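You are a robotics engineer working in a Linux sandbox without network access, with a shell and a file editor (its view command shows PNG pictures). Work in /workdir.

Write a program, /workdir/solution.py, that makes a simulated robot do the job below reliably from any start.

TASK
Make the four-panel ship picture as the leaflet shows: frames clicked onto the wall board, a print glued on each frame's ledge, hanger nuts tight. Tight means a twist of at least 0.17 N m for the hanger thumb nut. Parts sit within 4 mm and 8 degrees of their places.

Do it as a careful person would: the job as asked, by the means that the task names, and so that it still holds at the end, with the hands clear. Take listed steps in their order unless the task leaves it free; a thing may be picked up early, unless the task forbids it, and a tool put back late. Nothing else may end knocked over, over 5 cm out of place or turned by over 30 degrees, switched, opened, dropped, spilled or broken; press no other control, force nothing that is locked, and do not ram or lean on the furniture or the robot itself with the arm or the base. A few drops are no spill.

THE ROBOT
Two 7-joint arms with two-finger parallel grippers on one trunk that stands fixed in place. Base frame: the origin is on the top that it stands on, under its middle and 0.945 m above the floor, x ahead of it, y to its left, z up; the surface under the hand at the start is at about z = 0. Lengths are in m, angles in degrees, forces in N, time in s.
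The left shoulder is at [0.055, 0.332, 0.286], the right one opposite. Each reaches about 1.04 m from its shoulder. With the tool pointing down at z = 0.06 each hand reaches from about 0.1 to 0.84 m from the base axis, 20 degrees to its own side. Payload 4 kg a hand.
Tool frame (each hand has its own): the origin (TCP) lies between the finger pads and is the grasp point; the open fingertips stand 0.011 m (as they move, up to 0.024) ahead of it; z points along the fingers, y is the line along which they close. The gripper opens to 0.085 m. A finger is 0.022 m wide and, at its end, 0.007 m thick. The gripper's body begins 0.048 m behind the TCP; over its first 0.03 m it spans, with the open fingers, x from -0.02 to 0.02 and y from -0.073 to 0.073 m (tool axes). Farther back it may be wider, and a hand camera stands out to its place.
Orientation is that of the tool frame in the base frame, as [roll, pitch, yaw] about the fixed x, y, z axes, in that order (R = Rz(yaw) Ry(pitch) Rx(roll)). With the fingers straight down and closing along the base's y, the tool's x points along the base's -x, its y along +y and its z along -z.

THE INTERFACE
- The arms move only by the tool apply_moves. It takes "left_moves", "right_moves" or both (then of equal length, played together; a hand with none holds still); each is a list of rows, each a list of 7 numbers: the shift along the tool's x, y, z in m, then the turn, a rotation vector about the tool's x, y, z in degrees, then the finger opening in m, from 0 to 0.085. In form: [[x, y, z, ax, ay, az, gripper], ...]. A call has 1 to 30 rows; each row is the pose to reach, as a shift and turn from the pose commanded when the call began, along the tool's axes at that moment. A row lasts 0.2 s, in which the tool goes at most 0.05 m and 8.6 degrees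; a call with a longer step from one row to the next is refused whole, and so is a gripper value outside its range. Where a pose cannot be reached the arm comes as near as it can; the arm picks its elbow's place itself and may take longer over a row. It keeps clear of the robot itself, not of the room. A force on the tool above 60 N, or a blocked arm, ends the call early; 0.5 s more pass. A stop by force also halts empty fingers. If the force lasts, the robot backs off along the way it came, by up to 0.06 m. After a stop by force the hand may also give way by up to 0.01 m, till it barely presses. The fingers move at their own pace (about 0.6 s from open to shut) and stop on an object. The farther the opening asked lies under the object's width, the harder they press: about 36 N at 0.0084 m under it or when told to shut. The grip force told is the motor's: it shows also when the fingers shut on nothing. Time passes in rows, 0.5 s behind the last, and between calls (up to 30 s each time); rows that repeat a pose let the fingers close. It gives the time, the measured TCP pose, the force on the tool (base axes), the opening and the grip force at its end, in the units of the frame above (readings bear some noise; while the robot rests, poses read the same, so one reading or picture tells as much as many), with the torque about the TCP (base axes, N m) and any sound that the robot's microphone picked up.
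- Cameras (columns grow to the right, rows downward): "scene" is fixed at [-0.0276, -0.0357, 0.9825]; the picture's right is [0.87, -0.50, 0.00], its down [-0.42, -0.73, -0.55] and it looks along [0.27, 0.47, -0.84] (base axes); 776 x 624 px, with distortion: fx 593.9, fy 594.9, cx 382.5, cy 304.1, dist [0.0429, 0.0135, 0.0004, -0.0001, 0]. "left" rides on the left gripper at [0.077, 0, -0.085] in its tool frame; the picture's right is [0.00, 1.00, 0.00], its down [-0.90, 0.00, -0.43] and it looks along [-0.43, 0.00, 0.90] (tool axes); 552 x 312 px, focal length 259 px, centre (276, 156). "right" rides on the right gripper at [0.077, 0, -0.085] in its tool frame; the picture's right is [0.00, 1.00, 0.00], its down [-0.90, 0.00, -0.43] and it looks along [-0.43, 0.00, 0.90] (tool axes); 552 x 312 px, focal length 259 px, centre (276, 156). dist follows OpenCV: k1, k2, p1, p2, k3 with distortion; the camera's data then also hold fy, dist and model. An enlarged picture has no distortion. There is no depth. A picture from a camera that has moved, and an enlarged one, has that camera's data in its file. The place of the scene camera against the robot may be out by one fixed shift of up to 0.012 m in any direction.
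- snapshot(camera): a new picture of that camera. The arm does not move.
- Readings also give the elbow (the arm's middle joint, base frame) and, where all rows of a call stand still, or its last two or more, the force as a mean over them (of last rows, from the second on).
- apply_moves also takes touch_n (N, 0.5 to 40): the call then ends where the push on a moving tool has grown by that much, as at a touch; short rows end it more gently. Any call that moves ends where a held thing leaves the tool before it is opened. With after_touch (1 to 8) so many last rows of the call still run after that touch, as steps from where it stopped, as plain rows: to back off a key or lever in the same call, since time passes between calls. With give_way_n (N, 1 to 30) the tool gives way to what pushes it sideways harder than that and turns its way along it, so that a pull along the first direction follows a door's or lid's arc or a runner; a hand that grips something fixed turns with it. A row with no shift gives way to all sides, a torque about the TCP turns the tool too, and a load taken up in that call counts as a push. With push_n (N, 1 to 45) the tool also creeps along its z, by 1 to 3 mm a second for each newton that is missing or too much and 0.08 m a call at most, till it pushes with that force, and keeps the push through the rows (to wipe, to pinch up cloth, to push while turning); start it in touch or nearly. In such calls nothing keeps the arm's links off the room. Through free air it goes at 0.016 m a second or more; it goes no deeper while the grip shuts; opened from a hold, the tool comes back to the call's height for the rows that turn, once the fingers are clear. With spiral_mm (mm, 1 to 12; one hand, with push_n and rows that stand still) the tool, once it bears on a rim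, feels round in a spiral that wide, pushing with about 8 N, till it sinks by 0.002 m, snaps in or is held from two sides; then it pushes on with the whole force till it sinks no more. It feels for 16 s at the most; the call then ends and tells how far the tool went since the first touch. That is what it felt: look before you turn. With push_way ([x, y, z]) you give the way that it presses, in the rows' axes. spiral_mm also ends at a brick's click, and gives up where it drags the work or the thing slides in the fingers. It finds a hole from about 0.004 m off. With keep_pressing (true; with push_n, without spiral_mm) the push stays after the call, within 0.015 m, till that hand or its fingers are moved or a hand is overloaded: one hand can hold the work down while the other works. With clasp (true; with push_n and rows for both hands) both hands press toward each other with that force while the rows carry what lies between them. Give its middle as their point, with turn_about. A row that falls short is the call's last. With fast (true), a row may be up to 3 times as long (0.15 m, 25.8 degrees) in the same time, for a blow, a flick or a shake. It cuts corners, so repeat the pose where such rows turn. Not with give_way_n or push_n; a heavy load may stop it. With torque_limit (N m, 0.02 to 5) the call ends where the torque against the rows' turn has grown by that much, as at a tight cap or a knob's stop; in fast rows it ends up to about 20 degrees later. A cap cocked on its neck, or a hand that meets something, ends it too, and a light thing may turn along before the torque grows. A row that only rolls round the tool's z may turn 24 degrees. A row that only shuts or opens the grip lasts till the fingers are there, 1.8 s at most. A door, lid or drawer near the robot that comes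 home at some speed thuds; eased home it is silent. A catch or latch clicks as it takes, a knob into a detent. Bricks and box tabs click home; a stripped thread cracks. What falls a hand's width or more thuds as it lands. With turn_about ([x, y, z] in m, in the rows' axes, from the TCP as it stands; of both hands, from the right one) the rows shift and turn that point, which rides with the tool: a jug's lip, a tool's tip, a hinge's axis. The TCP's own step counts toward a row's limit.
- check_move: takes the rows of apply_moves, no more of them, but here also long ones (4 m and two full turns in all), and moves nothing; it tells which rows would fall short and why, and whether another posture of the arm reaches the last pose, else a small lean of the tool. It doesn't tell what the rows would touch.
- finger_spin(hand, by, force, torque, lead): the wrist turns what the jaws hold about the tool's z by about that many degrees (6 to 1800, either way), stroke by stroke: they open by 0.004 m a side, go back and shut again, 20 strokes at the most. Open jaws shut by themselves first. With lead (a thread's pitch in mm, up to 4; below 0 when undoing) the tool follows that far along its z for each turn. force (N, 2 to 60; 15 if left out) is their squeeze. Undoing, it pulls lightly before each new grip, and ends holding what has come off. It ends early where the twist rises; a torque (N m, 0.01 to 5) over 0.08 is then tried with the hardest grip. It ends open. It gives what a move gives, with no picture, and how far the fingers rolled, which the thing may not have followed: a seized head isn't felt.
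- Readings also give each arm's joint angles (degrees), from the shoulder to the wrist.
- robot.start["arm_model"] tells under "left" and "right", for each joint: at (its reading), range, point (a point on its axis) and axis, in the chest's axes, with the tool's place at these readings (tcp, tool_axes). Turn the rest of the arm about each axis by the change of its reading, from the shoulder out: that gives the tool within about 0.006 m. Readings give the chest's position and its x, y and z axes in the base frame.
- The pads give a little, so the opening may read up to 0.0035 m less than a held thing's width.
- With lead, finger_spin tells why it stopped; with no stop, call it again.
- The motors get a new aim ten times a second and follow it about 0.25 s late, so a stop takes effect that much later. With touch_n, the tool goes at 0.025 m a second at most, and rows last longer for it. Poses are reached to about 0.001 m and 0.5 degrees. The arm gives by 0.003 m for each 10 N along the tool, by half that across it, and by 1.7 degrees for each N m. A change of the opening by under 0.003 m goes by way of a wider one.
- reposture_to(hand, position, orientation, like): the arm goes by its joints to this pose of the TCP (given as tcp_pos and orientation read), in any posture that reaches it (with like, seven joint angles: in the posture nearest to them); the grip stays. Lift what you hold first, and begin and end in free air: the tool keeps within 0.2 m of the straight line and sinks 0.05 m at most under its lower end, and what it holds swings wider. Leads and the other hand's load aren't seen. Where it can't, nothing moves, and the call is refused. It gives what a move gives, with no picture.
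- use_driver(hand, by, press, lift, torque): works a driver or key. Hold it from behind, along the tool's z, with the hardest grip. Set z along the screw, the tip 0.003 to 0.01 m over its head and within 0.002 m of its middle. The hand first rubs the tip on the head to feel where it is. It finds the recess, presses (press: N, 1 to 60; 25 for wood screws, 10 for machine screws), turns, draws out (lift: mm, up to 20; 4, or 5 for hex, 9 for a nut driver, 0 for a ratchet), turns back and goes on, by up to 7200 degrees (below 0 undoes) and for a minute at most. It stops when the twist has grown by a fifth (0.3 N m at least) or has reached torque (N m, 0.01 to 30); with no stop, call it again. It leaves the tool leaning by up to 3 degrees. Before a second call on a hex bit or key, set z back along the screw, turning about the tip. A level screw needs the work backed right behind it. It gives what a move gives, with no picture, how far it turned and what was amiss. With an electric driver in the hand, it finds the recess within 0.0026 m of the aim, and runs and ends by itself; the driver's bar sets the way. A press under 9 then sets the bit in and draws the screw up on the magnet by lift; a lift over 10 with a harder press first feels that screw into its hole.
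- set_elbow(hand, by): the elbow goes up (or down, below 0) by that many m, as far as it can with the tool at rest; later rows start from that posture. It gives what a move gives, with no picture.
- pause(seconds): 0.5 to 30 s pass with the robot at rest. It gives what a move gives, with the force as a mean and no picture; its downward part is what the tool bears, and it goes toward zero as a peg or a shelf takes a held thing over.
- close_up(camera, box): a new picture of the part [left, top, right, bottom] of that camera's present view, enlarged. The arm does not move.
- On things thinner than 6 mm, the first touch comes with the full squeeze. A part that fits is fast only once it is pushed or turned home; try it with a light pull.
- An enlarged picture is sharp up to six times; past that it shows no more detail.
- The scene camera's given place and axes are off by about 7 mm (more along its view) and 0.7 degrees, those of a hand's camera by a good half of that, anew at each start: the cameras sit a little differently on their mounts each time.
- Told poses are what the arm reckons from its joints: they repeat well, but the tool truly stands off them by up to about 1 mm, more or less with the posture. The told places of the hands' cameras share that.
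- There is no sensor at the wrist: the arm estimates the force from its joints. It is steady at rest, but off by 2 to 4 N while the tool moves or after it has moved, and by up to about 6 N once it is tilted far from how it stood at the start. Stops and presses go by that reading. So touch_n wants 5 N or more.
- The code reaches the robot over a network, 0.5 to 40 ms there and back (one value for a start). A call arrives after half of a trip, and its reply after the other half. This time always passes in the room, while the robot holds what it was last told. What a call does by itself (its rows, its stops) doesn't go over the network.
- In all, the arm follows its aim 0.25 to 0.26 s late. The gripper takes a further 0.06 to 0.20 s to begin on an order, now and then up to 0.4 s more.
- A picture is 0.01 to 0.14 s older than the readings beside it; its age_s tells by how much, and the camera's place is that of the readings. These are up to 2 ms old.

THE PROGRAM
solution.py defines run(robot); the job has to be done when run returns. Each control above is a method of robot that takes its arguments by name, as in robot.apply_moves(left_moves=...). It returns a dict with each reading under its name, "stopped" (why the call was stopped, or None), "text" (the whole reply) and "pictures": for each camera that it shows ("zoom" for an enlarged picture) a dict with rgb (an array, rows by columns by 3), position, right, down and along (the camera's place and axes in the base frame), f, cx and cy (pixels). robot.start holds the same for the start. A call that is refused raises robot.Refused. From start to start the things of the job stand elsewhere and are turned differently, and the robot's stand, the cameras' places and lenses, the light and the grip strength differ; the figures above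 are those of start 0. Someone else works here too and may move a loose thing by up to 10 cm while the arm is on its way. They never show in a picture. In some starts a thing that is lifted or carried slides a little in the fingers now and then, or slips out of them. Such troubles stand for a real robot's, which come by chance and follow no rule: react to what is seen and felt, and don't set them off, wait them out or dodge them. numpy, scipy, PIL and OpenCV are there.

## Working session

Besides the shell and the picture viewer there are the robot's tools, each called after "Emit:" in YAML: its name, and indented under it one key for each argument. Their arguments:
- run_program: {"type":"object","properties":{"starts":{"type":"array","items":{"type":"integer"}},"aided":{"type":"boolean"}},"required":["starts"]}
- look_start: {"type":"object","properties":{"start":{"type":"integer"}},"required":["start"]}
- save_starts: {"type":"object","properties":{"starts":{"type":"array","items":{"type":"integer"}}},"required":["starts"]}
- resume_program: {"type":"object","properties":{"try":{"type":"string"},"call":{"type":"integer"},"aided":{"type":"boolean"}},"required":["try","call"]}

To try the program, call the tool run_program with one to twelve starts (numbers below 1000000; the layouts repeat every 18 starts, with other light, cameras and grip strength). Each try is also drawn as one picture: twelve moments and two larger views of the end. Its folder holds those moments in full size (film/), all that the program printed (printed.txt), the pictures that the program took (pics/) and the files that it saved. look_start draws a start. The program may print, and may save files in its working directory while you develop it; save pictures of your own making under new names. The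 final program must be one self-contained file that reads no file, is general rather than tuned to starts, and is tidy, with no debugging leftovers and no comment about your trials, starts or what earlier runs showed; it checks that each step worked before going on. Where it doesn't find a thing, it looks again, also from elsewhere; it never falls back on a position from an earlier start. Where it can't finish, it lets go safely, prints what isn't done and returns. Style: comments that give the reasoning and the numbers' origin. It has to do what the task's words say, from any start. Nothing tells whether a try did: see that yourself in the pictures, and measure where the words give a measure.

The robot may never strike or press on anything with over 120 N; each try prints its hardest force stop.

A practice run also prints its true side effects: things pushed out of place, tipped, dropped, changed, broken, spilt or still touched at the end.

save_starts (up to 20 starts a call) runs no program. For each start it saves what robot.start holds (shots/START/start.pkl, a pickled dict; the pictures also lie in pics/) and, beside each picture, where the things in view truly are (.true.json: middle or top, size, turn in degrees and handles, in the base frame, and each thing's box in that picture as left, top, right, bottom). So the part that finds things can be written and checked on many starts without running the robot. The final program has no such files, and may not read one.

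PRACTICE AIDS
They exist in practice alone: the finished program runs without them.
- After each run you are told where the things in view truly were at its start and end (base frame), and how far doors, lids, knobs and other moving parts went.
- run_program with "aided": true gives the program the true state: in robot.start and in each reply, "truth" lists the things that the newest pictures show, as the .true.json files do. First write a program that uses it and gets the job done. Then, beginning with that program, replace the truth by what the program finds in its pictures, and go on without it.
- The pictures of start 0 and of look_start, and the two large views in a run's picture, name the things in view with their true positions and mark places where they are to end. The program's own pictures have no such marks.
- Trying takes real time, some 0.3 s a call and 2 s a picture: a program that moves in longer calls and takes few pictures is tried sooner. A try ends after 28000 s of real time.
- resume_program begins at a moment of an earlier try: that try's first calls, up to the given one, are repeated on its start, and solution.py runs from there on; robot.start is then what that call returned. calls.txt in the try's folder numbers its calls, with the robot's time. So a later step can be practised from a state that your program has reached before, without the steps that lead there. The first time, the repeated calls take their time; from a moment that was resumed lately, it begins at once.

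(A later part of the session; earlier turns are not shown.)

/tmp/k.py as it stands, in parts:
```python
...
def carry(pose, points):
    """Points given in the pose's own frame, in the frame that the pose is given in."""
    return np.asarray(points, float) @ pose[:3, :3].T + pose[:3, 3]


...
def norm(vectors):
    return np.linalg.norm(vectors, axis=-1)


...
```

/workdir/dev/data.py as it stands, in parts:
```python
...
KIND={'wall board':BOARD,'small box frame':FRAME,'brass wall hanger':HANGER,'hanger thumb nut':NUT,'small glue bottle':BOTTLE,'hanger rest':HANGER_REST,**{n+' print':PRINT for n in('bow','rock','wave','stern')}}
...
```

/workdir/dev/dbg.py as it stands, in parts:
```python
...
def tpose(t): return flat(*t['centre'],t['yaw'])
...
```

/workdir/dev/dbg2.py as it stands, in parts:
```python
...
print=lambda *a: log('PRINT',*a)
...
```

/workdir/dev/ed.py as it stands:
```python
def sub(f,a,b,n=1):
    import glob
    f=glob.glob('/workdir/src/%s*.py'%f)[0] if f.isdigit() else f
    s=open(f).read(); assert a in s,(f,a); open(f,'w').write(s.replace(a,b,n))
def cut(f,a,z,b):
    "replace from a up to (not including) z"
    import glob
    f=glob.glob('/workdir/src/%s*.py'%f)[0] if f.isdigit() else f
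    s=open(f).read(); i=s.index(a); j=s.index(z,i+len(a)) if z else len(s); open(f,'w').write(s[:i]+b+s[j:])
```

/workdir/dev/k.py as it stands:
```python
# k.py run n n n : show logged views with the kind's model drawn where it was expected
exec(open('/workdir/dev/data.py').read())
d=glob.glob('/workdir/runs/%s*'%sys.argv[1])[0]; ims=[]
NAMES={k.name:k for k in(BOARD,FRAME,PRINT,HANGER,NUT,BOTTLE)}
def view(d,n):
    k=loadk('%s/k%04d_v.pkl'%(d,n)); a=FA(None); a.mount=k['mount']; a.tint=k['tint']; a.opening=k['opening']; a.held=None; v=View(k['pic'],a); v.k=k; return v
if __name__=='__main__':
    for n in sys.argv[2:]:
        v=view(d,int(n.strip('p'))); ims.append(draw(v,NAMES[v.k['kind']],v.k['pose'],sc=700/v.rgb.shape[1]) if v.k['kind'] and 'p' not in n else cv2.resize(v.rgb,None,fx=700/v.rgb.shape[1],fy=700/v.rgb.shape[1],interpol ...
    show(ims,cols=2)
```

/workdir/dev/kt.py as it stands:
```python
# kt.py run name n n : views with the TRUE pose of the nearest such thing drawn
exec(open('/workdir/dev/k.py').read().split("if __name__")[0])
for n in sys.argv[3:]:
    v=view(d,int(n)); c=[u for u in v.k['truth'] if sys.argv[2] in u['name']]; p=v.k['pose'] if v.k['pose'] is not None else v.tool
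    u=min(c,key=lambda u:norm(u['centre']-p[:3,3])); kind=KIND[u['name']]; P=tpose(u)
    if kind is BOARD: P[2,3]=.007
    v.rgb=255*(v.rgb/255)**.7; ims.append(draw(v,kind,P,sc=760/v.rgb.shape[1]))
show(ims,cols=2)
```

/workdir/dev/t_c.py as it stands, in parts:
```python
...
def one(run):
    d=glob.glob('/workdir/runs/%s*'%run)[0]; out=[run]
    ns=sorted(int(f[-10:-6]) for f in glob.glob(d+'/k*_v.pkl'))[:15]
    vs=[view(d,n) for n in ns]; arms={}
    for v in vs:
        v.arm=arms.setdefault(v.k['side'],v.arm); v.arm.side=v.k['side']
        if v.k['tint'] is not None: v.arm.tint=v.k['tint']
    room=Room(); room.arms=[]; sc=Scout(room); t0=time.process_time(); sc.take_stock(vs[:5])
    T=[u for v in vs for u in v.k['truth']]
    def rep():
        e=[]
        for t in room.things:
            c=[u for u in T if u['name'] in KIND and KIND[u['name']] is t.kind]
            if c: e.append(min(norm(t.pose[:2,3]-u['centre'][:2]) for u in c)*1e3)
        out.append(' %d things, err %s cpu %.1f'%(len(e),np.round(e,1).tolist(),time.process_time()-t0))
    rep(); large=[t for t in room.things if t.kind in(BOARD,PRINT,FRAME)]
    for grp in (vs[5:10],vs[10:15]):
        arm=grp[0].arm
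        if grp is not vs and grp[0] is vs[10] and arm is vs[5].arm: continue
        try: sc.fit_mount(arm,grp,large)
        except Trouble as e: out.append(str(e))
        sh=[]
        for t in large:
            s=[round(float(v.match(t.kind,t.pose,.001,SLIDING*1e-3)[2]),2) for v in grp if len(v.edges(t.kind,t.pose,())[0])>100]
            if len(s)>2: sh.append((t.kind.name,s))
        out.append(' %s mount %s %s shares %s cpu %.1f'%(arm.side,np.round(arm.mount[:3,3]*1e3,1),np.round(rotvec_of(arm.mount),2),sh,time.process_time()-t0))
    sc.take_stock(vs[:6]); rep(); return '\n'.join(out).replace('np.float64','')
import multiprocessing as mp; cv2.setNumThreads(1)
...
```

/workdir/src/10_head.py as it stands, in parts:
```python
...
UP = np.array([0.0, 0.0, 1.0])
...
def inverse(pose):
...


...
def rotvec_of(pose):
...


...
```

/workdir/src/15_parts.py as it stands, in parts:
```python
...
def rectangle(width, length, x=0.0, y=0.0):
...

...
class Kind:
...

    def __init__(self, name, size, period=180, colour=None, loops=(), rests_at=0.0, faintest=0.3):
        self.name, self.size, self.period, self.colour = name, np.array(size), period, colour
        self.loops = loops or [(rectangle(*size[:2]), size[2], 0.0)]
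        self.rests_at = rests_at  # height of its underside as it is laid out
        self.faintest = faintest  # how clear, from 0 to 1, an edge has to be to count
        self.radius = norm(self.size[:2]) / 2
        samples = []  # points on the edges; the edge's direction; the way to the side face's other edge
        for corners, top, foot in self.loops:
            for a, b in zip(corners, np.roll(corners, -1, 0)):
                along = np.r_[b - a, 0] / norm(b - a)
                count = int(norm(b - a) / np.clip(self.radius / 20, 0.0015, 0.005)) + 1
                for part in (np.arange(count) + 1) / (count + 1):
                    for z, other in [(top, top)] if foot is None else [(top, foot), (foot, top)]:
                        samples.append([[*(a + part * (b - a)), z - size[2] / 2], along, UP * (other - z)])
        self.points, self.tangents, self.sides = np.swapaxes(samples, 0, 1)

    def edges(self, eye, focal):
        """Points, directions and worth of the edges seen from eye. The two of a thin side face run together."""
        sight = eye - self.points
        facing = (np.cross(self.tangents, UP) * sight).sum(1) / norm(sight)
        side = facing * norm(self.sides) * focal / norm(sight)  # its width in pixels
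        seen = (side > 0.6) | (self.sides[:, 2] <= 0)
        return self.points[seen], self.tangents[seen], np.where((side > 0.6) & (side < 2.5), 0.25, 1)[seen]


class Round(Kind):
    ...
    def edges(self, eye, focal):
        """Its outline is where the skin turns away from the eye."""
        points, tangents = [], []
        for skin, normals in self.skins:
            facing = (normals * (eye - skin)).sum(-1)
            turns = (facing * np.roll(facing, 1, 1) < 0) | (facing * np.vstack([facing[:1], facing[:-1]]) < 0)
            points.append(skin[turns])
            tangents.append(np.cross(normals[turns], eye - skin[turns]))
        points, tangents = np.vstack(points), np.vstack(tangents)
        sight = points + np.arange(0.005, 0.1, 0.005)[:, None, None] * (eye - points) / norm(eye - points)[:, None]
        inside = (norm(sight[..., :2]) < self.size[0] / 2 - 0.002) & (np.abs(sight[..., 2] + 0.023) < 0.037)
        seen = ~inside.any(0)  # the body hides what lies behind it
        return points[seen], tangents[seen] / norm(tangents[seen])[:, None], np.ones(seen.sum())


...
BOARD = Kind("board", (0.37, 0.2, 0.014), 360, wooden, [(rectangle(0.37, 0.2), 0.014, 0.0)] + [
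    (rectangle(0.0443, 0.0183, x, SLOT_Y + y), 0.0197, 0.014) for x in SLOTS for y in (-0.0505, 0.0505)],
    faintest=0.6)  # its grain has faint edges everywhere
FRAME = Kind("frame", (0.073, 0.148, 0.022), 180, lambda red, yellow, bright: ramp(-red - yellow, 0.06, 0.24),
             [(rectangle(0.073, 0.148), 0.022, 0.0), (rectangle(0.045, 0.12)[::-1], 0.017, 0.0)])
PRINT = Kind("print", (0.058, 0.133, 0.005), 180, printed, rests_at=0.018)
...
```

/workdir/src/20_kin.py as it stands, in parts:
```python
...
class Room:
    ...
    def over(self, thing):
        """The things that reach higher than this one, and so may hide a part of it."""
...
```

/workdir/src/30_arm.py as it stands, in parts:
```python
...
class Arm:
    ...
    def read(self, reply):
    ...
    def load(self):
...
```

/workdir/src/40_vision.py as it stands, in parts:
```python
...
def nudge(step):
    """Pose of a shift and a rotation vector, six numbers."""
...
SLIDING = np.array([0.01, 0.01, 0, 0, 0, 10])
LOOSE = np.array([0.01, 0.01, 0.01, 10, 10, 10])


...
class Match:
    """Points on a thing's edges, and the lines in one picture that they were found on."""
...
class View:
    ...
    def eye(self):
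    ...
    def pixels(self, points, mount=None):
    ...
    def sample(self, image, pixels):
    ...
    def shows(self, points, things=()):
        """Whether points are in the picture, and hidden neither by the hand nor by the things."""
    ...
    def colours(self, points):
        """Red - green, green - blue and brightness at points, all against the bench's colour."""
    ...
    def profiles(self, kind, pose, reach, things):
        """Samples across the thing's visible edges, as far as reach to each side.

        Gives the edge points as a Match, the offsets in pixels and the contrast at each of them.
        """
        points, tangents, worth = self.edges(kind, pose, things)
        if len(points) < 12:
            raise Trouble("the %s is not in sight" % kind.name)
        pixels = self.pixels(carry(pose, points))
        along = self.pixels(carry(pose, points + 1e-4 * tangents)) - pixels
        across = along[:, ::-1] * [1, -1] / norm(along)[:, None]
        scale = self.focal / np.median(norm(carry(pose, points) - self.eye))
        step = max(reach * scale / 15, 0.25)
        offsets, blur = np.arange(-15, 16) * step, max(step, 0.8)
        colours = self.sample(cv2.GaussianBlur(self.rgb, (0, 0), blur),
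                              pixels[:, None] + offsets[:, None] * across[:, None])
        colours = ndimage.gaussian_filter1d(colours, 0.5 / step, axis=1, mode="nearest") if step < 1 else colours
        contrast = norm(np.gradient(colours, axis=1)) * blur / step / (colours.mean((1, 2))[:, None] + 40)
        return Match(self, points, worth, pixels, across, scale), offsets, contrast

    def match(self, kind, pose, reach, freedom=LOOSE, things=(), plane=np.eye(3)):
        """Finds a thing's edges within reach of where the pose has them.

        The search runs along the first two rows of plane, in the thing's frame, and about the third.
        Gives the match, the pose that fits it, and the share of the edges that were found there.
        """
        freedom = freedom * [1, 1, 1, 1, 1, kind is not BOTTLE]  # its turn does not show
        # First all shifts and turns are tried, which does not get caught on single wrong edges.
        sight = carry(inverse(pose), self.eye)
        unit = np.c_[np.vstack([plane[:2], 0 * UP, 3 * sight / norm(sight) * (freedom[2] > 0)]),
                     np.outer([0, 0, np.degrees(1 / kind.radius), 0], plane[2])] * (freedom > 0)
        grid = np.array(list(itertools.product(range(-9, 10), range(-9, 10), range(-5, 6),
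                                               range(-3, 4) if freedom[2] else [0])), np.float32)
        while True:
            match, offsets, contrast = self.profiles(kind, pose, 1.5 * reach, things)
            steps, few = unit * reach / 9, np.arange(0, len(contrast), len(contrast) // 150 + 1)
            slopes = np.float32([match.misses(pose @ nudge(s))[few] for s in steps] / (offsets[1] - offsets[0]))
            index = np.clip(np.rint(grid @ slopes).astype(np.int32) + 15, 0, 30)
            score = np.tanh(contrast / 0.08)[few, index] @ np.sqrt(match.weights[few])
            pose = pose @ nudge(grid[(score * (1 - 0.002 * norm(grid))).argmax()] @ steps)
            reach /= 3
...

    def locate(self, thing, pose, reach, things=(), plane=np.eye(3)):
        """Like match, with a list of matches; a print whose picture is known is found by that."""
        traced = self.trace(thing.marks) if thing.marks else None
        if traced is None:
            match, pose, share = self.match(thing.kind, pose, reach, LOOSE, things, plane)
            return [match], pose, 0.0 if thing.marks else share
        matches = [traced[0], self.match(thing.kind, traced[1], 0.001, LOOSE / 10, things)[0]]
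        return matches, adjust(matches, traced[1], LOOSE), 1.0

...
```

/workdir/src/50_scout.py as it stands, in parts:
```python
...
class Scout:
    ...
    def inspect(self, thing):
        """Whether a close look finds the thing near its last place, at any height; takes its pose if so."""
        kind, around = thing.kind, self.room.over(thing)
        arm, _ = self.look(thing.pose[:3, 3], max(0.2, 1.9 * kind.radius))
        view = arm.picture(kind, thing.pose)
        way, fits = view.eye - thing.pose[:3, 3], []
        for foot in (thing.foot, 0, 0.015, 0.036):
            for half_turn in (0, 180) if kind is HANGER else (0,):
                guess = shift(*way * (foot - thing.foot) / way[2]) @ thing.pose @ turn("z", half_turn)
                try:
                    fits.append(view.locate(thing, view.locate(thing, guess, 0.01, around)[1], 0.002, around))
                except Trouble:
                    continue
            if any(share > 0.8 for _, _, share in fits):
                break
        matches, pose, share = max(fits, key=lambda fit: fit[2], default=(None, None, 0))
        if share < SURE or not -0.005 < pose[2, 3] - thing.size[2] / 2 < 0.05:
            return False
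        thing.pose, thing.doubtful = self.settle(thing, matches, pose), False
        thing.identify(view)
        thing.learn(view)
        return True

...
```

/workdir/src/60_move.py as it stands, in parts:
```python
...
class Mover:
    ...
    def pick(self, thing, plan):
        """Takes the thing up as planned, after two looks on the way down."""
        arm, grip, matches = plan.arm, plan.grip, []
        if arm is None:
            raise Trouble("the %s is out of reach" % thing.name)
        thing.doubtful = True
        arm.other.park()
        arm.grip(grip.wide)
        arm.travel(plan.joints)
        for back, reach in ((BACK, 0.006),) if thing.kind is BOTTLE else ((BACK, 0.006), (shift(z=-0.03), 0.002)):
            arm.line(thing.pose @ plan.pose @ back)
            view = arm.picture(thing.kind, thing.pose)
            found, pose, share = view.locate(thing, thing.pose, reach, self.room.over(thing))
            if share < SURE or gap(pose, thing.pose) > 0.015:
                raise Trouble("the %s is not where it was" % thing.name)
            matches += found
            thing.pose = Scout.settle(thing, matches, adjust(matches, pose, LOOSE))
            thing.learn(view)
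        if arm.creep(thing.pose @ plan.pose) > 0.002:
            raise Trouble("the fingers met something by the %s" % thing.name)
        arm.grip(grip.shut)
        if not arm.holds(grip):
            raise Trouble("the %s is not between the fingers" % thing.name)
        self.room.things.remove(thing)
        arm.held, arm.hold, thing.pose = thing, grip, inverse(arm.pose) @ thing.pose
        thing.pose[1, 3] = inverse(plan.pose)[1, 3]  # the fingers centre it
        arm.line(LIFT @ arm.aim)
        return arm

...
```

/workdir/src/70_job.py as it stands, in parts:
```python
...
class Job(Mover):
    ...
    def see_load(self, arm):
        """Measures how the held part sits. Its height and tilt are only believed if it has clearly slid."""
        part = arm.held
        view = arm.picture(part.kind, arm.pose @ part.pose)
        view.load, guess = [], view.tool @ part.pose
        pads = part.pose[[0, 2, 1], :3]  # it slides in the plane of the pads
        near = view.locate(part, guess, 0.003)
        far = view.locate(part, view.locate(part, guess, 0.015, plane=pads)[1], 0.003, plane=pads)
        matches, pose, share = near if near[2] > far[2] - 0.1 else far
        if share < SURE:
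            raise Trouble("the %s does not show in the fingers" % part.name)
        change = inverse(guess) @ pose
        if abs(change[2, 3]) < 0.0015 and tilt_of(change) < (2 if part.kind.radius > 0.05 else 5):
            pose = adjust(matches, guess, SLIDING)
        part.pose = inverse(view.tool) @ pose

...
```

View /workdir/v/m.png

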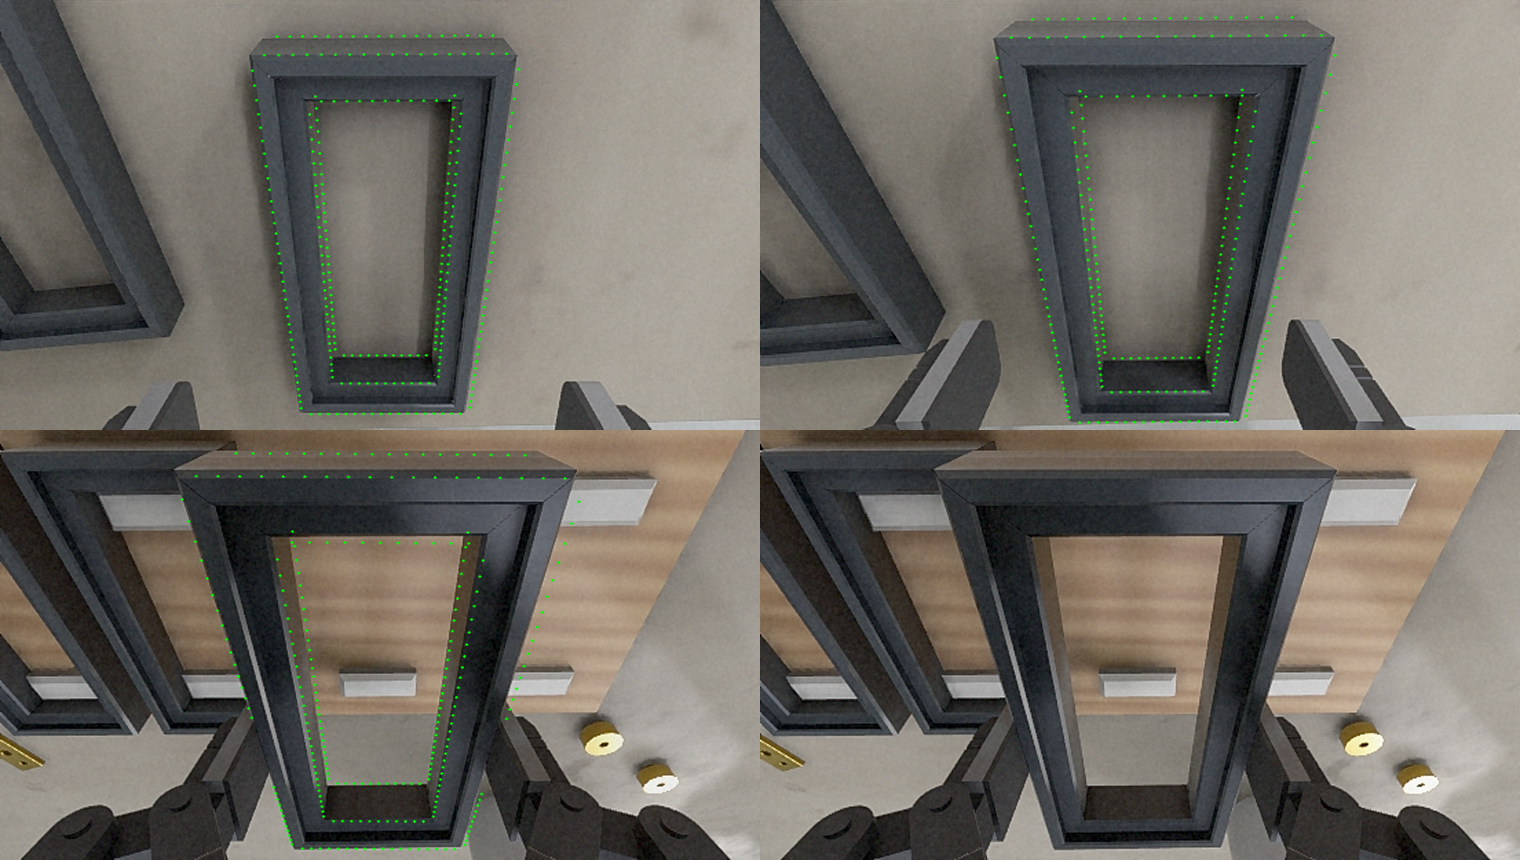

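```bash
cd /workdir; cat > dev/bench.py <<'E'
# bench.py kind [variant.py] : match from perturbed true poses on logged views
import sys; want=sys.argv[1]; var=sys.argv[2:]; sys.argv=['','034_start54']
exec(open('/workdir/dev/k.py').read().split("if __name__")[0])
RUNS=sorted(r for p in os.environ.get('RUNS','034').split() for r in glob.glob('/workdir/runs/%s*'%p)) if (os:=__import__('os')) else 0
for f in var: exec(open(f).read() if f.endswith('.py') else f)
def cases():
    out=[]
    for d in RUNS:
        fs=sorted(glob.glob(d+'/k*_v.pkl')); mounts={}
        for f in fs:
            k=pickle.load(open(f,'rb')); mounts[k['side']]=k['mount']
        for i,f in enumerate(fs):
            k=pickle.load(open(f,'rb'))
            if k['kind']==want or i<5:
                c=[u for u in k['truth'] or [] if u['name'] in KIND and KIND[u['name']].name==want and u['tilt']<=1]
                if k['kind']==want: c=sorted(c,key=lambda u:norm(u['centre']-k['pose'][:3,3]))[:1]; c=[u for u in c if norm(u['centre']-k['pose'][:3,3])<.02]
                for u in c: out.append((d,int(f[-10:-6]),u,mounts[k['side']],'far' if i<5 else 'held' if u['centre'][2]>.045 else 'near'))
    return out
def one(c):
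    d,n,u,mount,tag=c; v=view(d,n); v.arm.mount=mount; kind=NAMES[want]; P=tpose(u); rng=np.random.default_rng(n); res=[]
    if kind is BOARD: P[2,3]=.007
    if tag=='far' and v.shows(carry(P,kind.points)).mean()<.9 or tag=='near' and abs(P[2,3]-.025)<.002 and kind is FRAME: return []
    for j in range(3):
        g=P@nudge(np.r_[rng.uniform(-.004,.004,2)*[tag!='held',1],rng.uniform(-.002,.002)*(tag=='held'),0,0,rng.uniform(-2,2)*(tag!='held')])
        try: m,p,s=v.match(kind,g,.006 if tag!='far' else .004,SLIDING if tag=='far' else LOOSE)
        except Trouble: continue
        res.append((tag,d[-11:],n,norm((p-P)[:3,3])*1e3,s))
    return res
import multiprocessing as mp; cv2.setNumThreads(1)
with mp.Pool(2) as Pl: R=sum(Pl.map(one,cases(),4),[])
for tag in('far','near','held'):
    r=[x for x in R if x[0]==tag]
    if not r: continue
    e=np.array([x[3] for x in r]); s=np.array([x[4] for x in r]); bad=e>(4 if tag=='far' else 3.2)
    print('%-4s n=%3d bad %3d  med err %.1f  share good min/5%%/med %s bad max/med %s'%(tag,len(r),bad.sum(),np.median(e),np.round(np.percentile(s[~bad],[0,5,50]),2),np.round(np.percentile(s[bad],[100,50]),2) if bad.any() else ''),list(dict.fromkeys((x[1][-2:],x[2]) for x,b in zip(r,bad) if b))[:8])
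E
export OMP_NUM_THREADS=1; time python3 dev/bench.py frame
python3 dev/bench.py frame 'FRAME.__init__("frame",FRAME.size,180,FRAME.colour,FRAME.loops+[(rectangle(.061,.136)[::-1],.022,.017)])'
for k in hanger nut print; do python3 dev/bench.py $k; done
```

```text
far  n= 90 bad  22  med err 1.7  share good min/5%/med [0.61 0.66 0.88] bad max/med [0.9  0.79] [('54', 7), ('54', 9), ('55', 6), ('55', 8), ('56', 7), ('56', 9), ('57', 6), ('57', 8)]
near n=165 bad  58  med err 1.7  share good min/5%/med [0.46 0.69 0.82] bad max/med [0.85 0.67] [('54', 46), ('54', 48), ('54', 63), ('54', 118), ('55', 45), ('55', 62), ('55', 84), ('56', 67)]
held n= 51 bad   2  med err 1.1  share good min/5%/med [0.63 0.69 0.85] bad max/med [0.75 0.67] [('55', 72), ('57', 124)]
far  n= 90 bad   2  med err 1.2  share good min/5%/med [0.63 0.71 0.87] bad max/med [0.65 0.65] [('59', 9)]
near n=165 bad   3  med err 1.3  share good min/5%/med [0.65 0.7  0.81] bad max/med [0.82 0.82] [('54', 104), ('55', 82)]
held n= 51 bad   2  med err 1.0  share good min/5%/med [0.65 0.69 0.85] bad max/med [0.85 0.82] [('54', 94), ('55', 72)]
far  n= 96 bad   0  med err 1.0  share good min/5%/med [0.95 0.95 1.  ] bad max/med  []
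near n= 18 bad   3  med err 0.7  share good min/5%/med [0.73 0.73 0.88] bad max/med [0.78 0.73] [('60', 378)]
held n=  6 bad   0  med err 1.0  share good min/5%/med [0.69 0.69 0.83] bad max/med  []
far  n= 96 bad   0  med err 1.2  share good min/5%/med [0.88 0.92 0.99] bad max/med  []
near n= 12 bad   0  med err 1.1  share good min/5%/med [0.88 0.88 0.91] bad max/med  []
held n=  6 bad   0  med err 1.2  share good min/5%/med [0.7  0.71 0.81] bad max/med  []
far  n=120 bad   0  med err 1.1  share good min/5%/med [0.85 0.9  0.97] bad max/med  []
near n= 60 bad   0  med err 1.1  share good min/5%/med [0.9  0.92 0.97] bad max/med  []
held n= 12 bad   0  med err 1.2  share good min/5%/med [0.93 0.93 1.  ] bad max/med  []
real	0m13.682s
user	0m24.133s
sys	0m0.999s
```

```bash
cd /workdir; cat > /tmp/e.py <<'E'
exec(open('/workdir/dev/ed.py').read())
sub('15','''             [(rectangle(0.073, 0.148), 0.022, 0.0), (rectangle(0.045, 0.12)[::-1], 0.017, 0.0)])''',
'''             [(rectangle(0.073, 0.148), 0.022, 0.0), (rectangle(0.045, 0.12)[::-1], 0.017, 0.0),
              (rectangle(0.061, 0.136)[::-1], 0.022, 0.017)])''')
E
python3 /tmp/e.py; cat > dev/var.py <<'E'
def patch(file,*pairs):
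    s=open(glob.glob('/workdir/src/%s*.py'%file)[0]).read()
    for a,b in zip(pairs[::2],pairs[1::2]): assert a in s,a; s=s.replace(a,b)
    exec(s,globals())
E
export OMP_NUM_THREADS=1; export RUNS="034 033_start54"
t(){ echo "-- $1"; for k in $2; do python3 dev/bench.py $k dev/var.py "$1" | grep -v "^far.* bad   0" | cut -c1-170; done; }
t "pass" "frame hanger"
t "patch('40','np.tanh(contrast / 0.08)','np.tanh(contrast / 0.04)')" "frame hanger"
t "patch('40','np.tanh(contrast / 0.08)','np.tanh(contrast / 0.16)')" "frame hanger"
t "patch('40','1 - 0.002 * norm(grid)','1 - 0.006 * norm(grid)')" "frame hanger"
t "patch('40','3 * sight / norm(sight)','1.5 * sight / norm(sight)')" "frame hanger"; python3 dev/kt.py 034_start60 hanger 378; cp v/m.png v/m1.png;  python3 dev/kt.py 034_start55 frame 72 82; python3 -c "
import cv2,numpy as np
a=cv2.imread('/workdir/v/m1.png');b=cv2.imread('/workdir/v/m.png');cv2.imwrite('/workdir/v/m.png',np.vstack([a,b]))"
```

```text
-- pass
far  n=105 bad   2  med err 1.1  share good min/5%/med [0.63 0.71 0.87] bad max/med [0.65 0.65] [('59', 9)]
near n=189 bad   4  med err 1.3  share good min/5%/med [0.65 0.7  0.81] bad max/med [0.82 0.81] [('54', 103), ('54', 104), ('55', 82)]
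held n= 63 bad   3  med err 1.0  share good min/5%/med [0.65 0.72 0.85] bad max/med [0.85 0.79] [('54', 94), ('55', 72)]
near n= 18 bad   3  med err 0.7  share good min/5%/med [0.73 0.73 0.88] bad max/med [0.78 0.73] [('60', 378)]
held n=  6 bad   0  med err 1.0  share good min/5%/med [0.69 0.69 0.83] bad max/med  []
-- patch('40','np.tanh(contrast / 0.08)','np.tanh(contrast / 0.04)')
far  n=105 bad   5  med err 1.2  share good min/5%/med [0.63 0.72 0.87] bad max/med [0.81 0.71] [('54', 9), ('57', 8), ('59', 9)]
near n=189 bad   6  med err 1.3  share good min/5%/med [0.6  0.7  0.81] bad max/med [0.87 0.79] [('54', 63), ('54', 65), ('54', 46), ('55', 82)]
held n= 63 bad   2  med err 1.0  share good min/5%/med [0.64 0.7  0.85] bad max/med [0.73 0.72] [('54', 94), ('55', 72)]
near n= 18 bad   3  med err 0.6  share good min/5%/med [0.73 0.73 0.88] bad max/med [0.73 0.73] [('60', 378)]
held n=  6 bad   1  med err 1.0  share good min/5%/med [0.69 0.69 0.7 ] bad max/med [0.71 0.71] [('60', 388)]
-- patch('40','np.tanh(contrast / 0.08)','np.tanh(contrast / 0.16)')
far  n=105 bad   2  med err 1.1  share good min/5%/med [0.62 0.71 0.87] bad max/med [0.65 0.63] [('59', 9)]
near n=189 bad   6  med err 1.3  share good min/5%/med [0.66 0.72 0.81] bad max/med [0.82 0.79] [('54', 103), ('54', 104), ('54', 106), ('55', 82), ('59', 64)]
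held n= 63 bad   3  med err 1.0  share good min/5%/med [0.65 0.72 0.86] bad max/med [0.85 0.8 ] [('54', 94), ('55', 72)]
near n= 18 bad   3  med err 0.7  share good min/5%/med [0.73 0.73 0.87] bad max/med [0.78 0.73] [('60', 378)]
held n=  6 bad   0  med err 1.0  share good min/5%/med [0.43 0.5  0.7 ] bad max/med  []
-- patch('40','1 - 0.002 * norm(grid)','1 - 0.006 * norm(grid)')
far  n=105 bad   2  med err 1.1  share good min/5%/med [0.59 0.69 0.87] bad max/med [0.81 0.71] [('57', 8), ('59', 9)]
near n=189 bad   4  med err 1.3  share good min/5%/med [0.66 0.71 0.82] bad max/med [0.82 0.81] [('54', 104), ('55', 82), ('59', 64)]
held n= 63 bad   4  med err 1.0  share good min/5%/med [0.64 0.73 0.85] bad max/med [0.78 0.72] [('54', 94), ('55', 72)]
near n= 18 bad   3  med err 0.6  share good min/5%/med [0.73 0.73 0.88] bad max/med [0.73 0.73] [('60', 378)]
held n=  6 bad   0  med err 1.1  share good min/5%/med [0.69 0.69 0.83] bad max/med  []
-- patch('40','3 * sight / norm(sight)','1.5 * sight / norm(sight)')
far  n=105 bad   2  med err 1.1  share good min/5%/med [0.63 0.71 0.87] bad max/med [0.65 0.65] [('59', 9)]
near n=189 bad   4  med err 1.3  share good min/5%/med [0.68 0.71 0.81] bad max/med [0.82 0.78] [('54', 103), ('55', 82), ('57', 82)]
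held n= 63 bad   1  med err 1.0  share good min/5%/med [0.65 0.67 0.85] bad max/med [0.79 0.79] [('54', 94)]
near n= 18 bad   3  med err 0.6  share good min/5%/med [0.73 0.73 0.88] bad max/med [0.74 0.73] [('60', 378)]
held n=  6 bad   0  med err 1.1  share good min/5%/med [0.69 0.7  0.84] bad max/med  []
```

View /workdir/v/m.png

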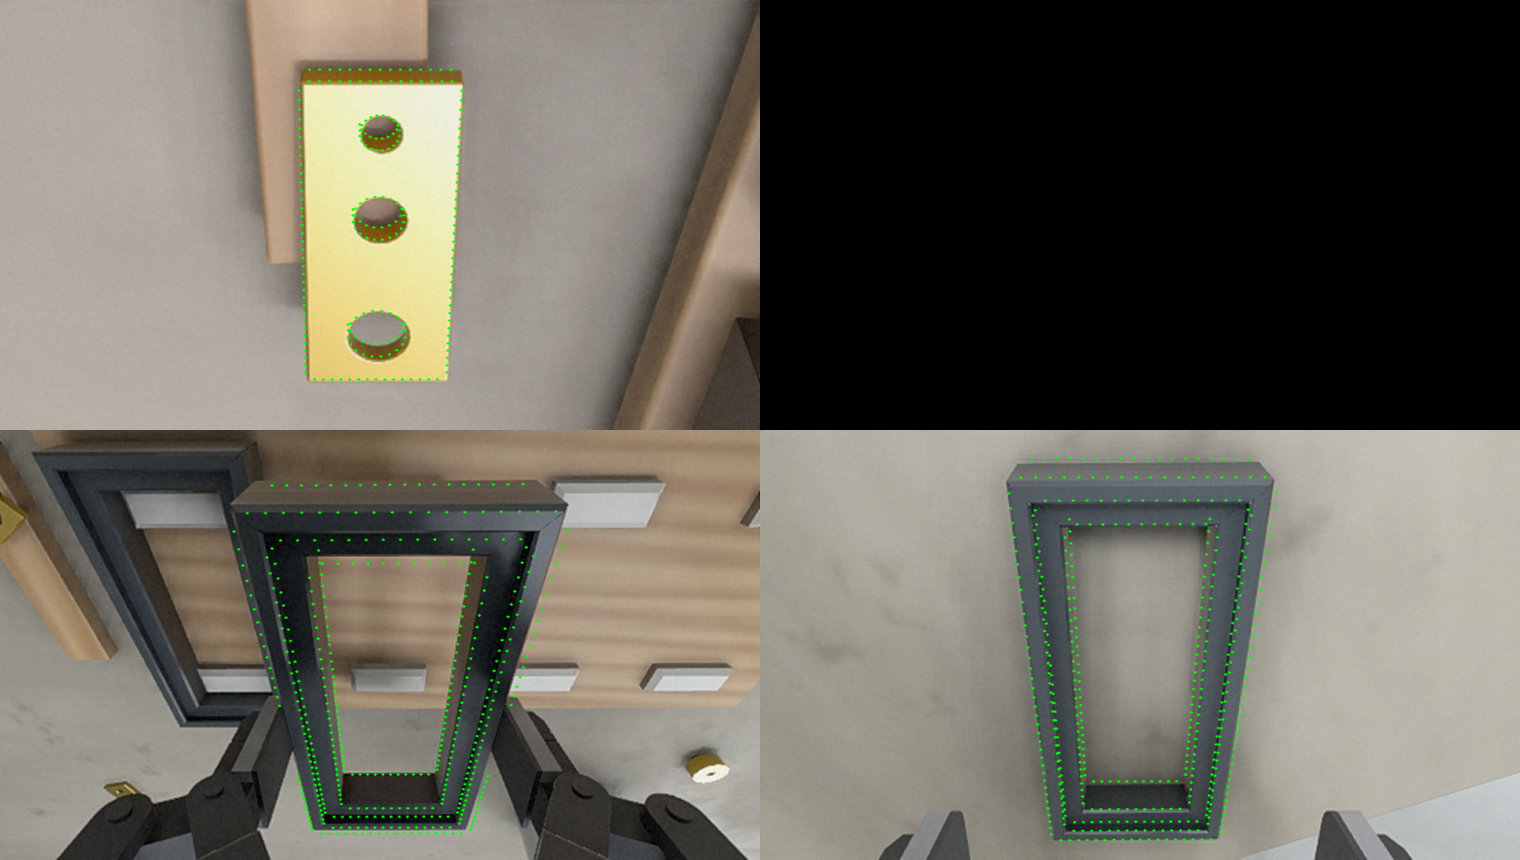

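```bash
cd /workdir; cat > /tmp/e.py <<'E'
exec(open('/workdir/dev/ed.py').read())
sub('40','''LOOSE = np.array([0.01, 0.01, 0.01, 10, 10, 10])
''','''RESTING = np.array([0.01, 0.01, 0.001, 2, 2, 10])  # the camera's own error is allowed for
LOOSE = np.array([0.01, 0.01, 0.01, 10, 10, 10])
''')
sub('40','''3 * sight / norm(sight) * (freedom[2] > 0)]),''','''3 * sight / norm(sight)]),''')
sub('40','''range(-3, 4) if freedom[2] else [0])), np.float32)''','''range(-3, 4) if deep else [0])), np.float32)''')
sub('40','''        sight = carry(inverse(pose), self.eye)
        unit''','''        sight, deep = carry(inverse(pose), self.eye), plane is None and freedom[2] > RESTING[2]
        plane = np.eye(3) if plane is None else plane
        unit''')
sub('40','''things=(), plane=np.eye(3)):
        """Finds''','''things=(), plane=None):
        """Finds''')
sub('40','''def locate(self, thing, pose, reach, things=(), plane=np.eye(3)):''','''def locate(self, thing, pose, reach, freedom=LOOSE, things=(), plane=None):''')
sub('40','''self.match(thing.kind, pose, reach, LOOSE, things, plane)''','''self.match(thing.kind, pose, reach, freedom, things, plane)''')
sub('50','''view.locate(thing, view.locate(thing, guess, 0.01, around)[1], 0.002, around)''','''view.locate(thing, view.locate(thing, guess, 0.01, LOOSE, around)[1], 0.002, LOOSE, around)''')
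sub('60','''view.locate(thing, thing.pose, reach, self.room.over(thing))''','''view.locate(thing, thing.pose, reach, RESTING, self.room.over(thing))''')
sub('70','''near = view.locate(part, guess, 0.003)''','''near = view.locate(part, guess, 0.003, plane=pads)''')
sub('/workdir/dev/bench.py',"SLIDING if tag=='far' else LOOSE)","SLIDING if tag=='far' else RESTING if tag=='near' else LOOSE,(),(inverse(v.tool)@g)[[0,2,1],:3] if tag=='held' else None)")
sub('/workdir/dev/bench.py',"res.append((tag,d[-11:],n,norm((p-P)[:3,3])*1e3,s))","res.append((tag,d[-11:],n,norm((p-P)[:3,3])*1e3,s))\n        if os.environ.get('V') and res[-1][3]>3.2: print(res[-1],np.round((inverse(P)@p)[:3,3]*1e3,1),np.round(rotvec_of(inverse(P)@p),1),np.round((inverse(P)@g)[:3,3]*1e3,1))")
E
python3 /tmp/e.py; export OMP_NUM_THREADS=1; export RUNS="034 033_start54"; for k in frame hanger; do V=1 python3 dev/bench.py $k | sed 's/np.float64//g' | cut -c1-170; done
```

```text
('near', '034_start54', 104, (6.661074005848894), (0.7933634992458521)) [ 0.7  6.5 -1.1] [ 0.4 -0.2  0.3] [2.7 1.5 0. ]
('held', '034_start55', 72, (6.341688979215675), (0.667782987273945)) [ 0.1  5.4 -3.3] [-0.6  0.6 -0. ] [0.  3.6 1.6]
('far', '034_start59', 9, (6.077485747214433), (0.645413870246085)) [-3.5  5.   0. ] [ 0.   0.  -0.7] [1.7 3.3 0. ]
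('far', '034_start59', 9, (6.116740023658905), (0.6521252796420581)) [-3.7  4.9  0. ] [ 0.   0.  -0.7] [-3.8 -0.5  0. ]
('near', '034_start55', 82, (7.139818218530932), (0.8169934640522876)) [ 0.3  7.  -1.3] [0.3 0.5 0.3] [4.  2.8 0. ]
('near', '034_start55', 82, (3.3984961805829657), (0.8229390681003584)) [ 0.3 -3.1 -1.4] [0.5 0.7 0.3] [ 3.6 -2.8  0. ]
far  n=105 bad   2  med err 1.1  share good min/5%/med [0.63 0.71 0.87] bad max/med [0.65 0.65] [('59', 9)]
near n=189 bad   3  med err 1.2  share good min/5%/med [0.65 0.7  0.82] bad max/med [0.82 0.82] [('54', 104), ('55', 82)]
held n= 63 bad   1  med err 1.2  share good min/5%/med [0.63 0.67 0.79] bad max/med [0.67 0.67] [('55', 72)]
('near', '034_start60', 378, (4.301910091237723), (0.7461734693877551)) [-0.4  2.7 -3.4] [ 1.3 -0.7 -0.1] [ 0.5 -2.9  0. ]
('near', '034_start60', 378, (4.645492570242534), (0.7283163265306123)) [-0.4  2.8 -3.7] [ 1.5 -0.8 -0. ] [-2.3  2.7  0. ]
('near', '034_start60', 378, (3.728206154373461), (0.7308673469387755)) [-0.3  2.3 -2.9] [ 1.2 -0.5 -0.3] [-2.9  3.8  0. ]
far  n=114 bad   0  med err 1.0  share good min/5%/med [0.95 0.95 1.  ] bad max/med  []
near n= 18 bad   3  med err 0.6  share good min/5%/med [0.72 0.72 0.88] bad max/med [0.75 0.73] [('60', 378)]
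held n=  6 bad   0  med err 1.7  share good min/5%/med [0.64 0.65 0.76] bad max/med  []
```

```bash
cd /workdir; cp src/15_parts.py /tmp/15.bak; cp src/40_vision.py /tmp/40.bak; cat > /tmp/e.py <<'E'
exec(open('/workdir/dev/ed.py').read())
sub('15','''rests_at=0.0, faintest=0.3):''','''rests_at=0.0, faintest=0.3, dark=()):''')
sub('15','''        samples = []  # points on the edges; the edge's direction; the way to the side face's other edge
        for corners, top, foot in self.loops:''','''        samples = []  # points on the edges; the edge's direction; the way to the side face's other edge
        self.dark = []
        for loop, (corners, top, foot) in enumerate(self.loops):''')
sub('15','''along, UP * (other - z)])
''','''along, UP * (other - z)])
                        self.dark.append(loop in dark)
''')
sub('15','''        return self.points[seen], self.tangents[seen], np.where((side > 0.6) & (side < 2.5), 0.25, 1)[seen]''',
'''        outline = ((side < 2.5) | (self.sides[:, 2] > 0)) & self.dark
        return [each[seen] for each in (self.points, self.tangents, np.where((side > 0.6) & (side < 2.5), 0.25, 1), outline)]''')
sub('15','''np.ones(seen.sum())''','''np.ones(seen.sum()), np.zeros(seen.sum(), bool)''')
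sub('15','''0.022, 0.017)])''','''0.022, 0.017)], dark=(0, 1))''')
sub('40','''points, tangents, worth = self.edges''','''points, tangents, worth, outline = self.edges''')
sub('40','''        return Match(self, points, worth''','''        contrast *= np.where(outline[:, None] & (SIGN * np.gradient(colours.sum(2), axis=1) < 0), LOW, 1)
        worth = worth * np.where(outline | (not any(getattr(kind,'dark',[]))), 1, CREASE)
        return Match(self, points, worth''')
E
python3 /tmp/e.py; export OMP_NUM_THREADS=1; export RUNS="034 033_start54"; for v in "SIGN=1;LOW=.2;CREASE=1" "SIGN=-1;LOW=.2;CREASE=1" "SIGN=-1;LOW=.2;CREASE=.4" "SIGN=-1;LOW=.0;CREASE=.15" "SIGN=-1;LOW=1;CREASE=.3"; do echo $v; python3 dev/bench.py frame "$v" | cut -c1-170; done
```

```text
SIGN=1;LOW=.2;CREASE=1
far  n=105 bad  18  med err 1.2  share good min/5%/med [0.61 0.69 0.86] bad max/med [0.79 0.64] [('54', 7), ('54', 9), ('55', 8), ('56', 7), ('56', 9), ('57', 8), ('59', 
near n=189 bad  10  med err 1.3  share good min/5%/med [0.57 0.63 0.74] bad max/med [0.73 0.68] [('54', 104), ('55', 82), ('55', 84), ('57', 46), ('57', 64), ('59', 64)]
held n= 63 bad   1  med err 1.2  share good min/5%/med [0.64 0.66 0.76] bad max/med [0.81 0.81] [('55', 72)]
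SIGN=-1;LOW=.2;CREASE=1
far  n=105 bad  12  med err 1.3  share good min/5%/med [0.64 0.68 0.86] bad max/med [0.89 0.69] [('54', 9), ('55', 8), ('56', 9), ('57', 8), ('59', 9), ('60', 6), ('60', 
near n=189 bad  14  med err 1.3  share good min/5%/med [0.52 0.59 0.76] bad max/med [0.78 0.68] [('54', 48), ('54', 104), ('54', 118), ('55', 82), ('55', 84), ('56', 84),
held n= 63 bad   2  med err 1.2  share good min/5%/med [0.63 0.65 0.78] bad max/med [0.73 0.7 ] [('54', 94), ('55', 72)]
SIGN=-1;LOW=.2;CREASE=.4
far  n=105 bad  10  med err 1.5  share good min/5%/med [0.6  0.63 0.87] bad max/med [0.89 0.66] [('54', 9), ('55', 8), ('56', 9), ('57', 8), ('59', 9), ('60', 6)]
near n=189 bad  27  med err 1.6  share good min/5%/med [0.49 0.55 0.74] bad max/med [0.72 0.62] [('54', 46), ('54', 48), ('54', 84), ('54', 103), ('54', 118), ('54', 122)
held n= 63 bad   2  med err 1.0  share good min/5%/med [0.56 0.64 0.76] bad max/med [0.69 0.69] [('54', 94), ('55', 72)]
SIGN=-1;LOW=.0;CREASE=.15
far  n=105 bad  11  med err 1.6  share good min/5%/med [0.6  0.62 0.83] bad max/med [0.84 0.64] [('54', 9), ('55', 8), ('56', 9), ('57', 8), ('59', 9), ('60', 6)]
near n=189 bad  75  med err 2.2  share good min/5%/med [0.47 0.49 0.66] bad max/med [0.73 0.62] [('54', 46), ('54', 48), ('54', 84), ('54', 103), ('54', 104), ('54', 118)
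held n= 63 bad   3  med err 1.1  share good min/5%/med [0.54 0.6  0.77] bad max/med [0.69 0.69] [('54', 94), ('55', 72)]
SIGN=-1;LOW=1;CREASE=.3
far  n=105 bad   2  med err 1.3  share good min/5%/med [0.64 0.68 0.9 ] bad max/med [0.71 0.68] [('59', 9)]
near n=189 bad   5  med err 1.4  share good min/5%/med [0.59 0.7  0.82] bad max/med [0.73 0.63] [('56', 86), ('59', 64), ('60', 49), ('60', 83)]
held n= 63 bad   1  med err 1.0  share good min/5%/med [0.6  0.66 0.77] bad max/med [0.69 0.69] [('55', 72)]
```

```bash
cd /workdir; cat > /tmp/d.py <<'E'
import sys; sys.argv=['','034_start55']
exec(open('/workdir/dev/k.py').read().split("if __name__")[0])
SIGN=1;LOW=1;CREASE=1
v=view(d,82); u=min([u for u in v.k['truth'] if 'frame' in u['name']],key=lambda u:norm(u['centre']-v.k['pose'][:3,3])); P=tpose(u)
m,P,s=v.match(FRAME,P,.001,SLIDING); pts,tan,w,o=v.edges(FRAME,P,()); m,off,c=v.profiles(FRAME,P,.002,())
g=v.sample(v.rgb,m.pixels[:,None]+np.array([-3,3.])[:,None]*m.across[:,None]).sum(2); g=g[:,1]-g[:,0]
keys=[tuple(np.round(np.r_[t[:2],(p*np.cross(t,UP)).sum()*1e3,p[2]*1e3],0).astype(int).tolist()) for p,t in zip(pts,tan)]
for k in dict.fromkeys(keys):
    i=np.array([q==k for q in keys]); print(k,i.sum(),'outline',o[i].mean().round(1),'grad',np.median(g[i]).round(),'contrast',np.median(c[i].max(1)).round(3))
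E
python3 /tmp/d.py
```

```text
(1, 0, 74, 11) 18 outline 0.0 grad -9.0 contrast 0.06
(1, 0, 74, -11) 18 outline 1.0 grad -111.0 contrast 0.155
(0, 1, 36, 11) 36 outline 1.0 grad -87.0 contrast 0.156
(-1, 0, 74, 11) 18 outline 1.0 grad -160.0 contrast 0.242
(0, -1, 36, 11) 36 outline 1.0 grad -171.0 contrast 0.215
(1, 0, -60, 6) 11 outline 0.0 grad 20.0 contrast 0.291
(1, 0, -60, -11) 11 outline 1.0 grad -92.0 contrast 0.203
(0, -1, -22, 6) 30 outline 0.2 grad -51.0 contrast 0.146
(0, -1, -22, -11) 30 outline 1.0 grad -29.0 contrast 0.126
(-1, 0, -60, 6) 11 outline 1.0 grad 18.0 contrast 0.077
(0, 1, -22, 6) 30 outline 0.0 grad -17.0 contrast 0.092
(0, 1, -22, -11) 30 outline 1.0 grad -57.0 contrast 0.088
(1, 0, -68, 11) 15 outline 0.0 grad 93.0 contrast 0.345
(1, 0, -68, 6) 15 outline 0.0 grad -36.0 contrast 0.088
(0, -1, -30, 11) 33 outline 0.0 grad 58.0 contrast 0.12
(0, -1, -30, 6) 33 outline 0.0 grad 40.0 contrast 0.122
(-1, 0, -68, 11) 15 outline 0.0 grad 83.0 contrast 0.162
(0, 1, -30, 11) 33 outline 0.0 grad 67.0 contrast 0.199
(0, 1, -30, 6) 33 outline 0.0 grad 32.0 contrast 0.214
```

```bash
cd /workdir; cp /tmp/15.bak src/15_parts.py; cp /tmp/40.bak src/40_vision.py; cat > dev/t_res.py <<'E'
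exec(open('/workdir/dev/bench.py').read().split("def one(c)")[0])
import collections; acc=collections.defaultdict(list); kind=NAMES[want]
for d,n,u,mount,tag in cases():
    if tag=='far' or abs(u['centre'][2]-.025)<.002 and kind is FRAME: continue
    v=view(d,n); v.arm.mount=mount; P=tpose(u); m,P,s=v.match(kind,P,.001,RESTING/5); pts,tan,w=v.edges(kind,P,())
    m,off,c=v.profiles(kind,P,.003,()); per=(v.pixels(carry(P,pts+1e-3*np.cross(tan,UP)))-m.pixels); per=(per*m.across).sum(1)
    for p,t,cc,q in zip(pts,tan,c,per):
        key=(round((p*np.cross(t,UP)).sum()*1e3),round(p[2]*1e3+kind.size[2]*500)); x=off/q; o=np.argsort(x)
        acc[key].append(np.interp(np.arange(-2.5,2.51,.5),x[o],cc[o]))
print('key (outward, height)  contrast at -2.5..2.5 mm outward')
for k in sorted(acc):
    if len(acc[k])>100: print(k,len(acc[k]),(np.mean(np.tanh(np.array(acc[k])/.08),0)*100).astype(int))
E
RUNS=034 python3 dev/t_res.py frame
```

```text
key (outward, height)  contrast at -2.5..2.5 mm outward
(-68, 17) 1100 [56 65 77 80 83 82 73 62 52 45 39]
(-68, 22) 1979 [32 37 47 65 79 77 66 53 54 47 41]
(-60, 0) 902 [48 62 72 79 80 75 65 57 54 52 52]
(-60, 17) 1511 [27 38 49 60 70 77 69 55 49 42 32]
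(-30, 17) 4705 [60 75 84 77 65 61 52 37 34 35 32]
(-30, 22) 4671 [12 25 55 69 79 88 74 57 54 43 31]
(-22, 0) 4320 [43 38 34 45 63 65 46 28 29 34 36]
(-22, 17) 4308 [13 29 55 62 62 70 58 39 40 46 44]
(36, 22) 4766 [ 9 23 49 68 75 76 53 28 24 26 24]
(74, 0) 759 [21 28 36 51 75 79 57 31 28 26 20]
(74, 22) 2354 [38 46 60 66 71 78 61 43 33 24 20]
```

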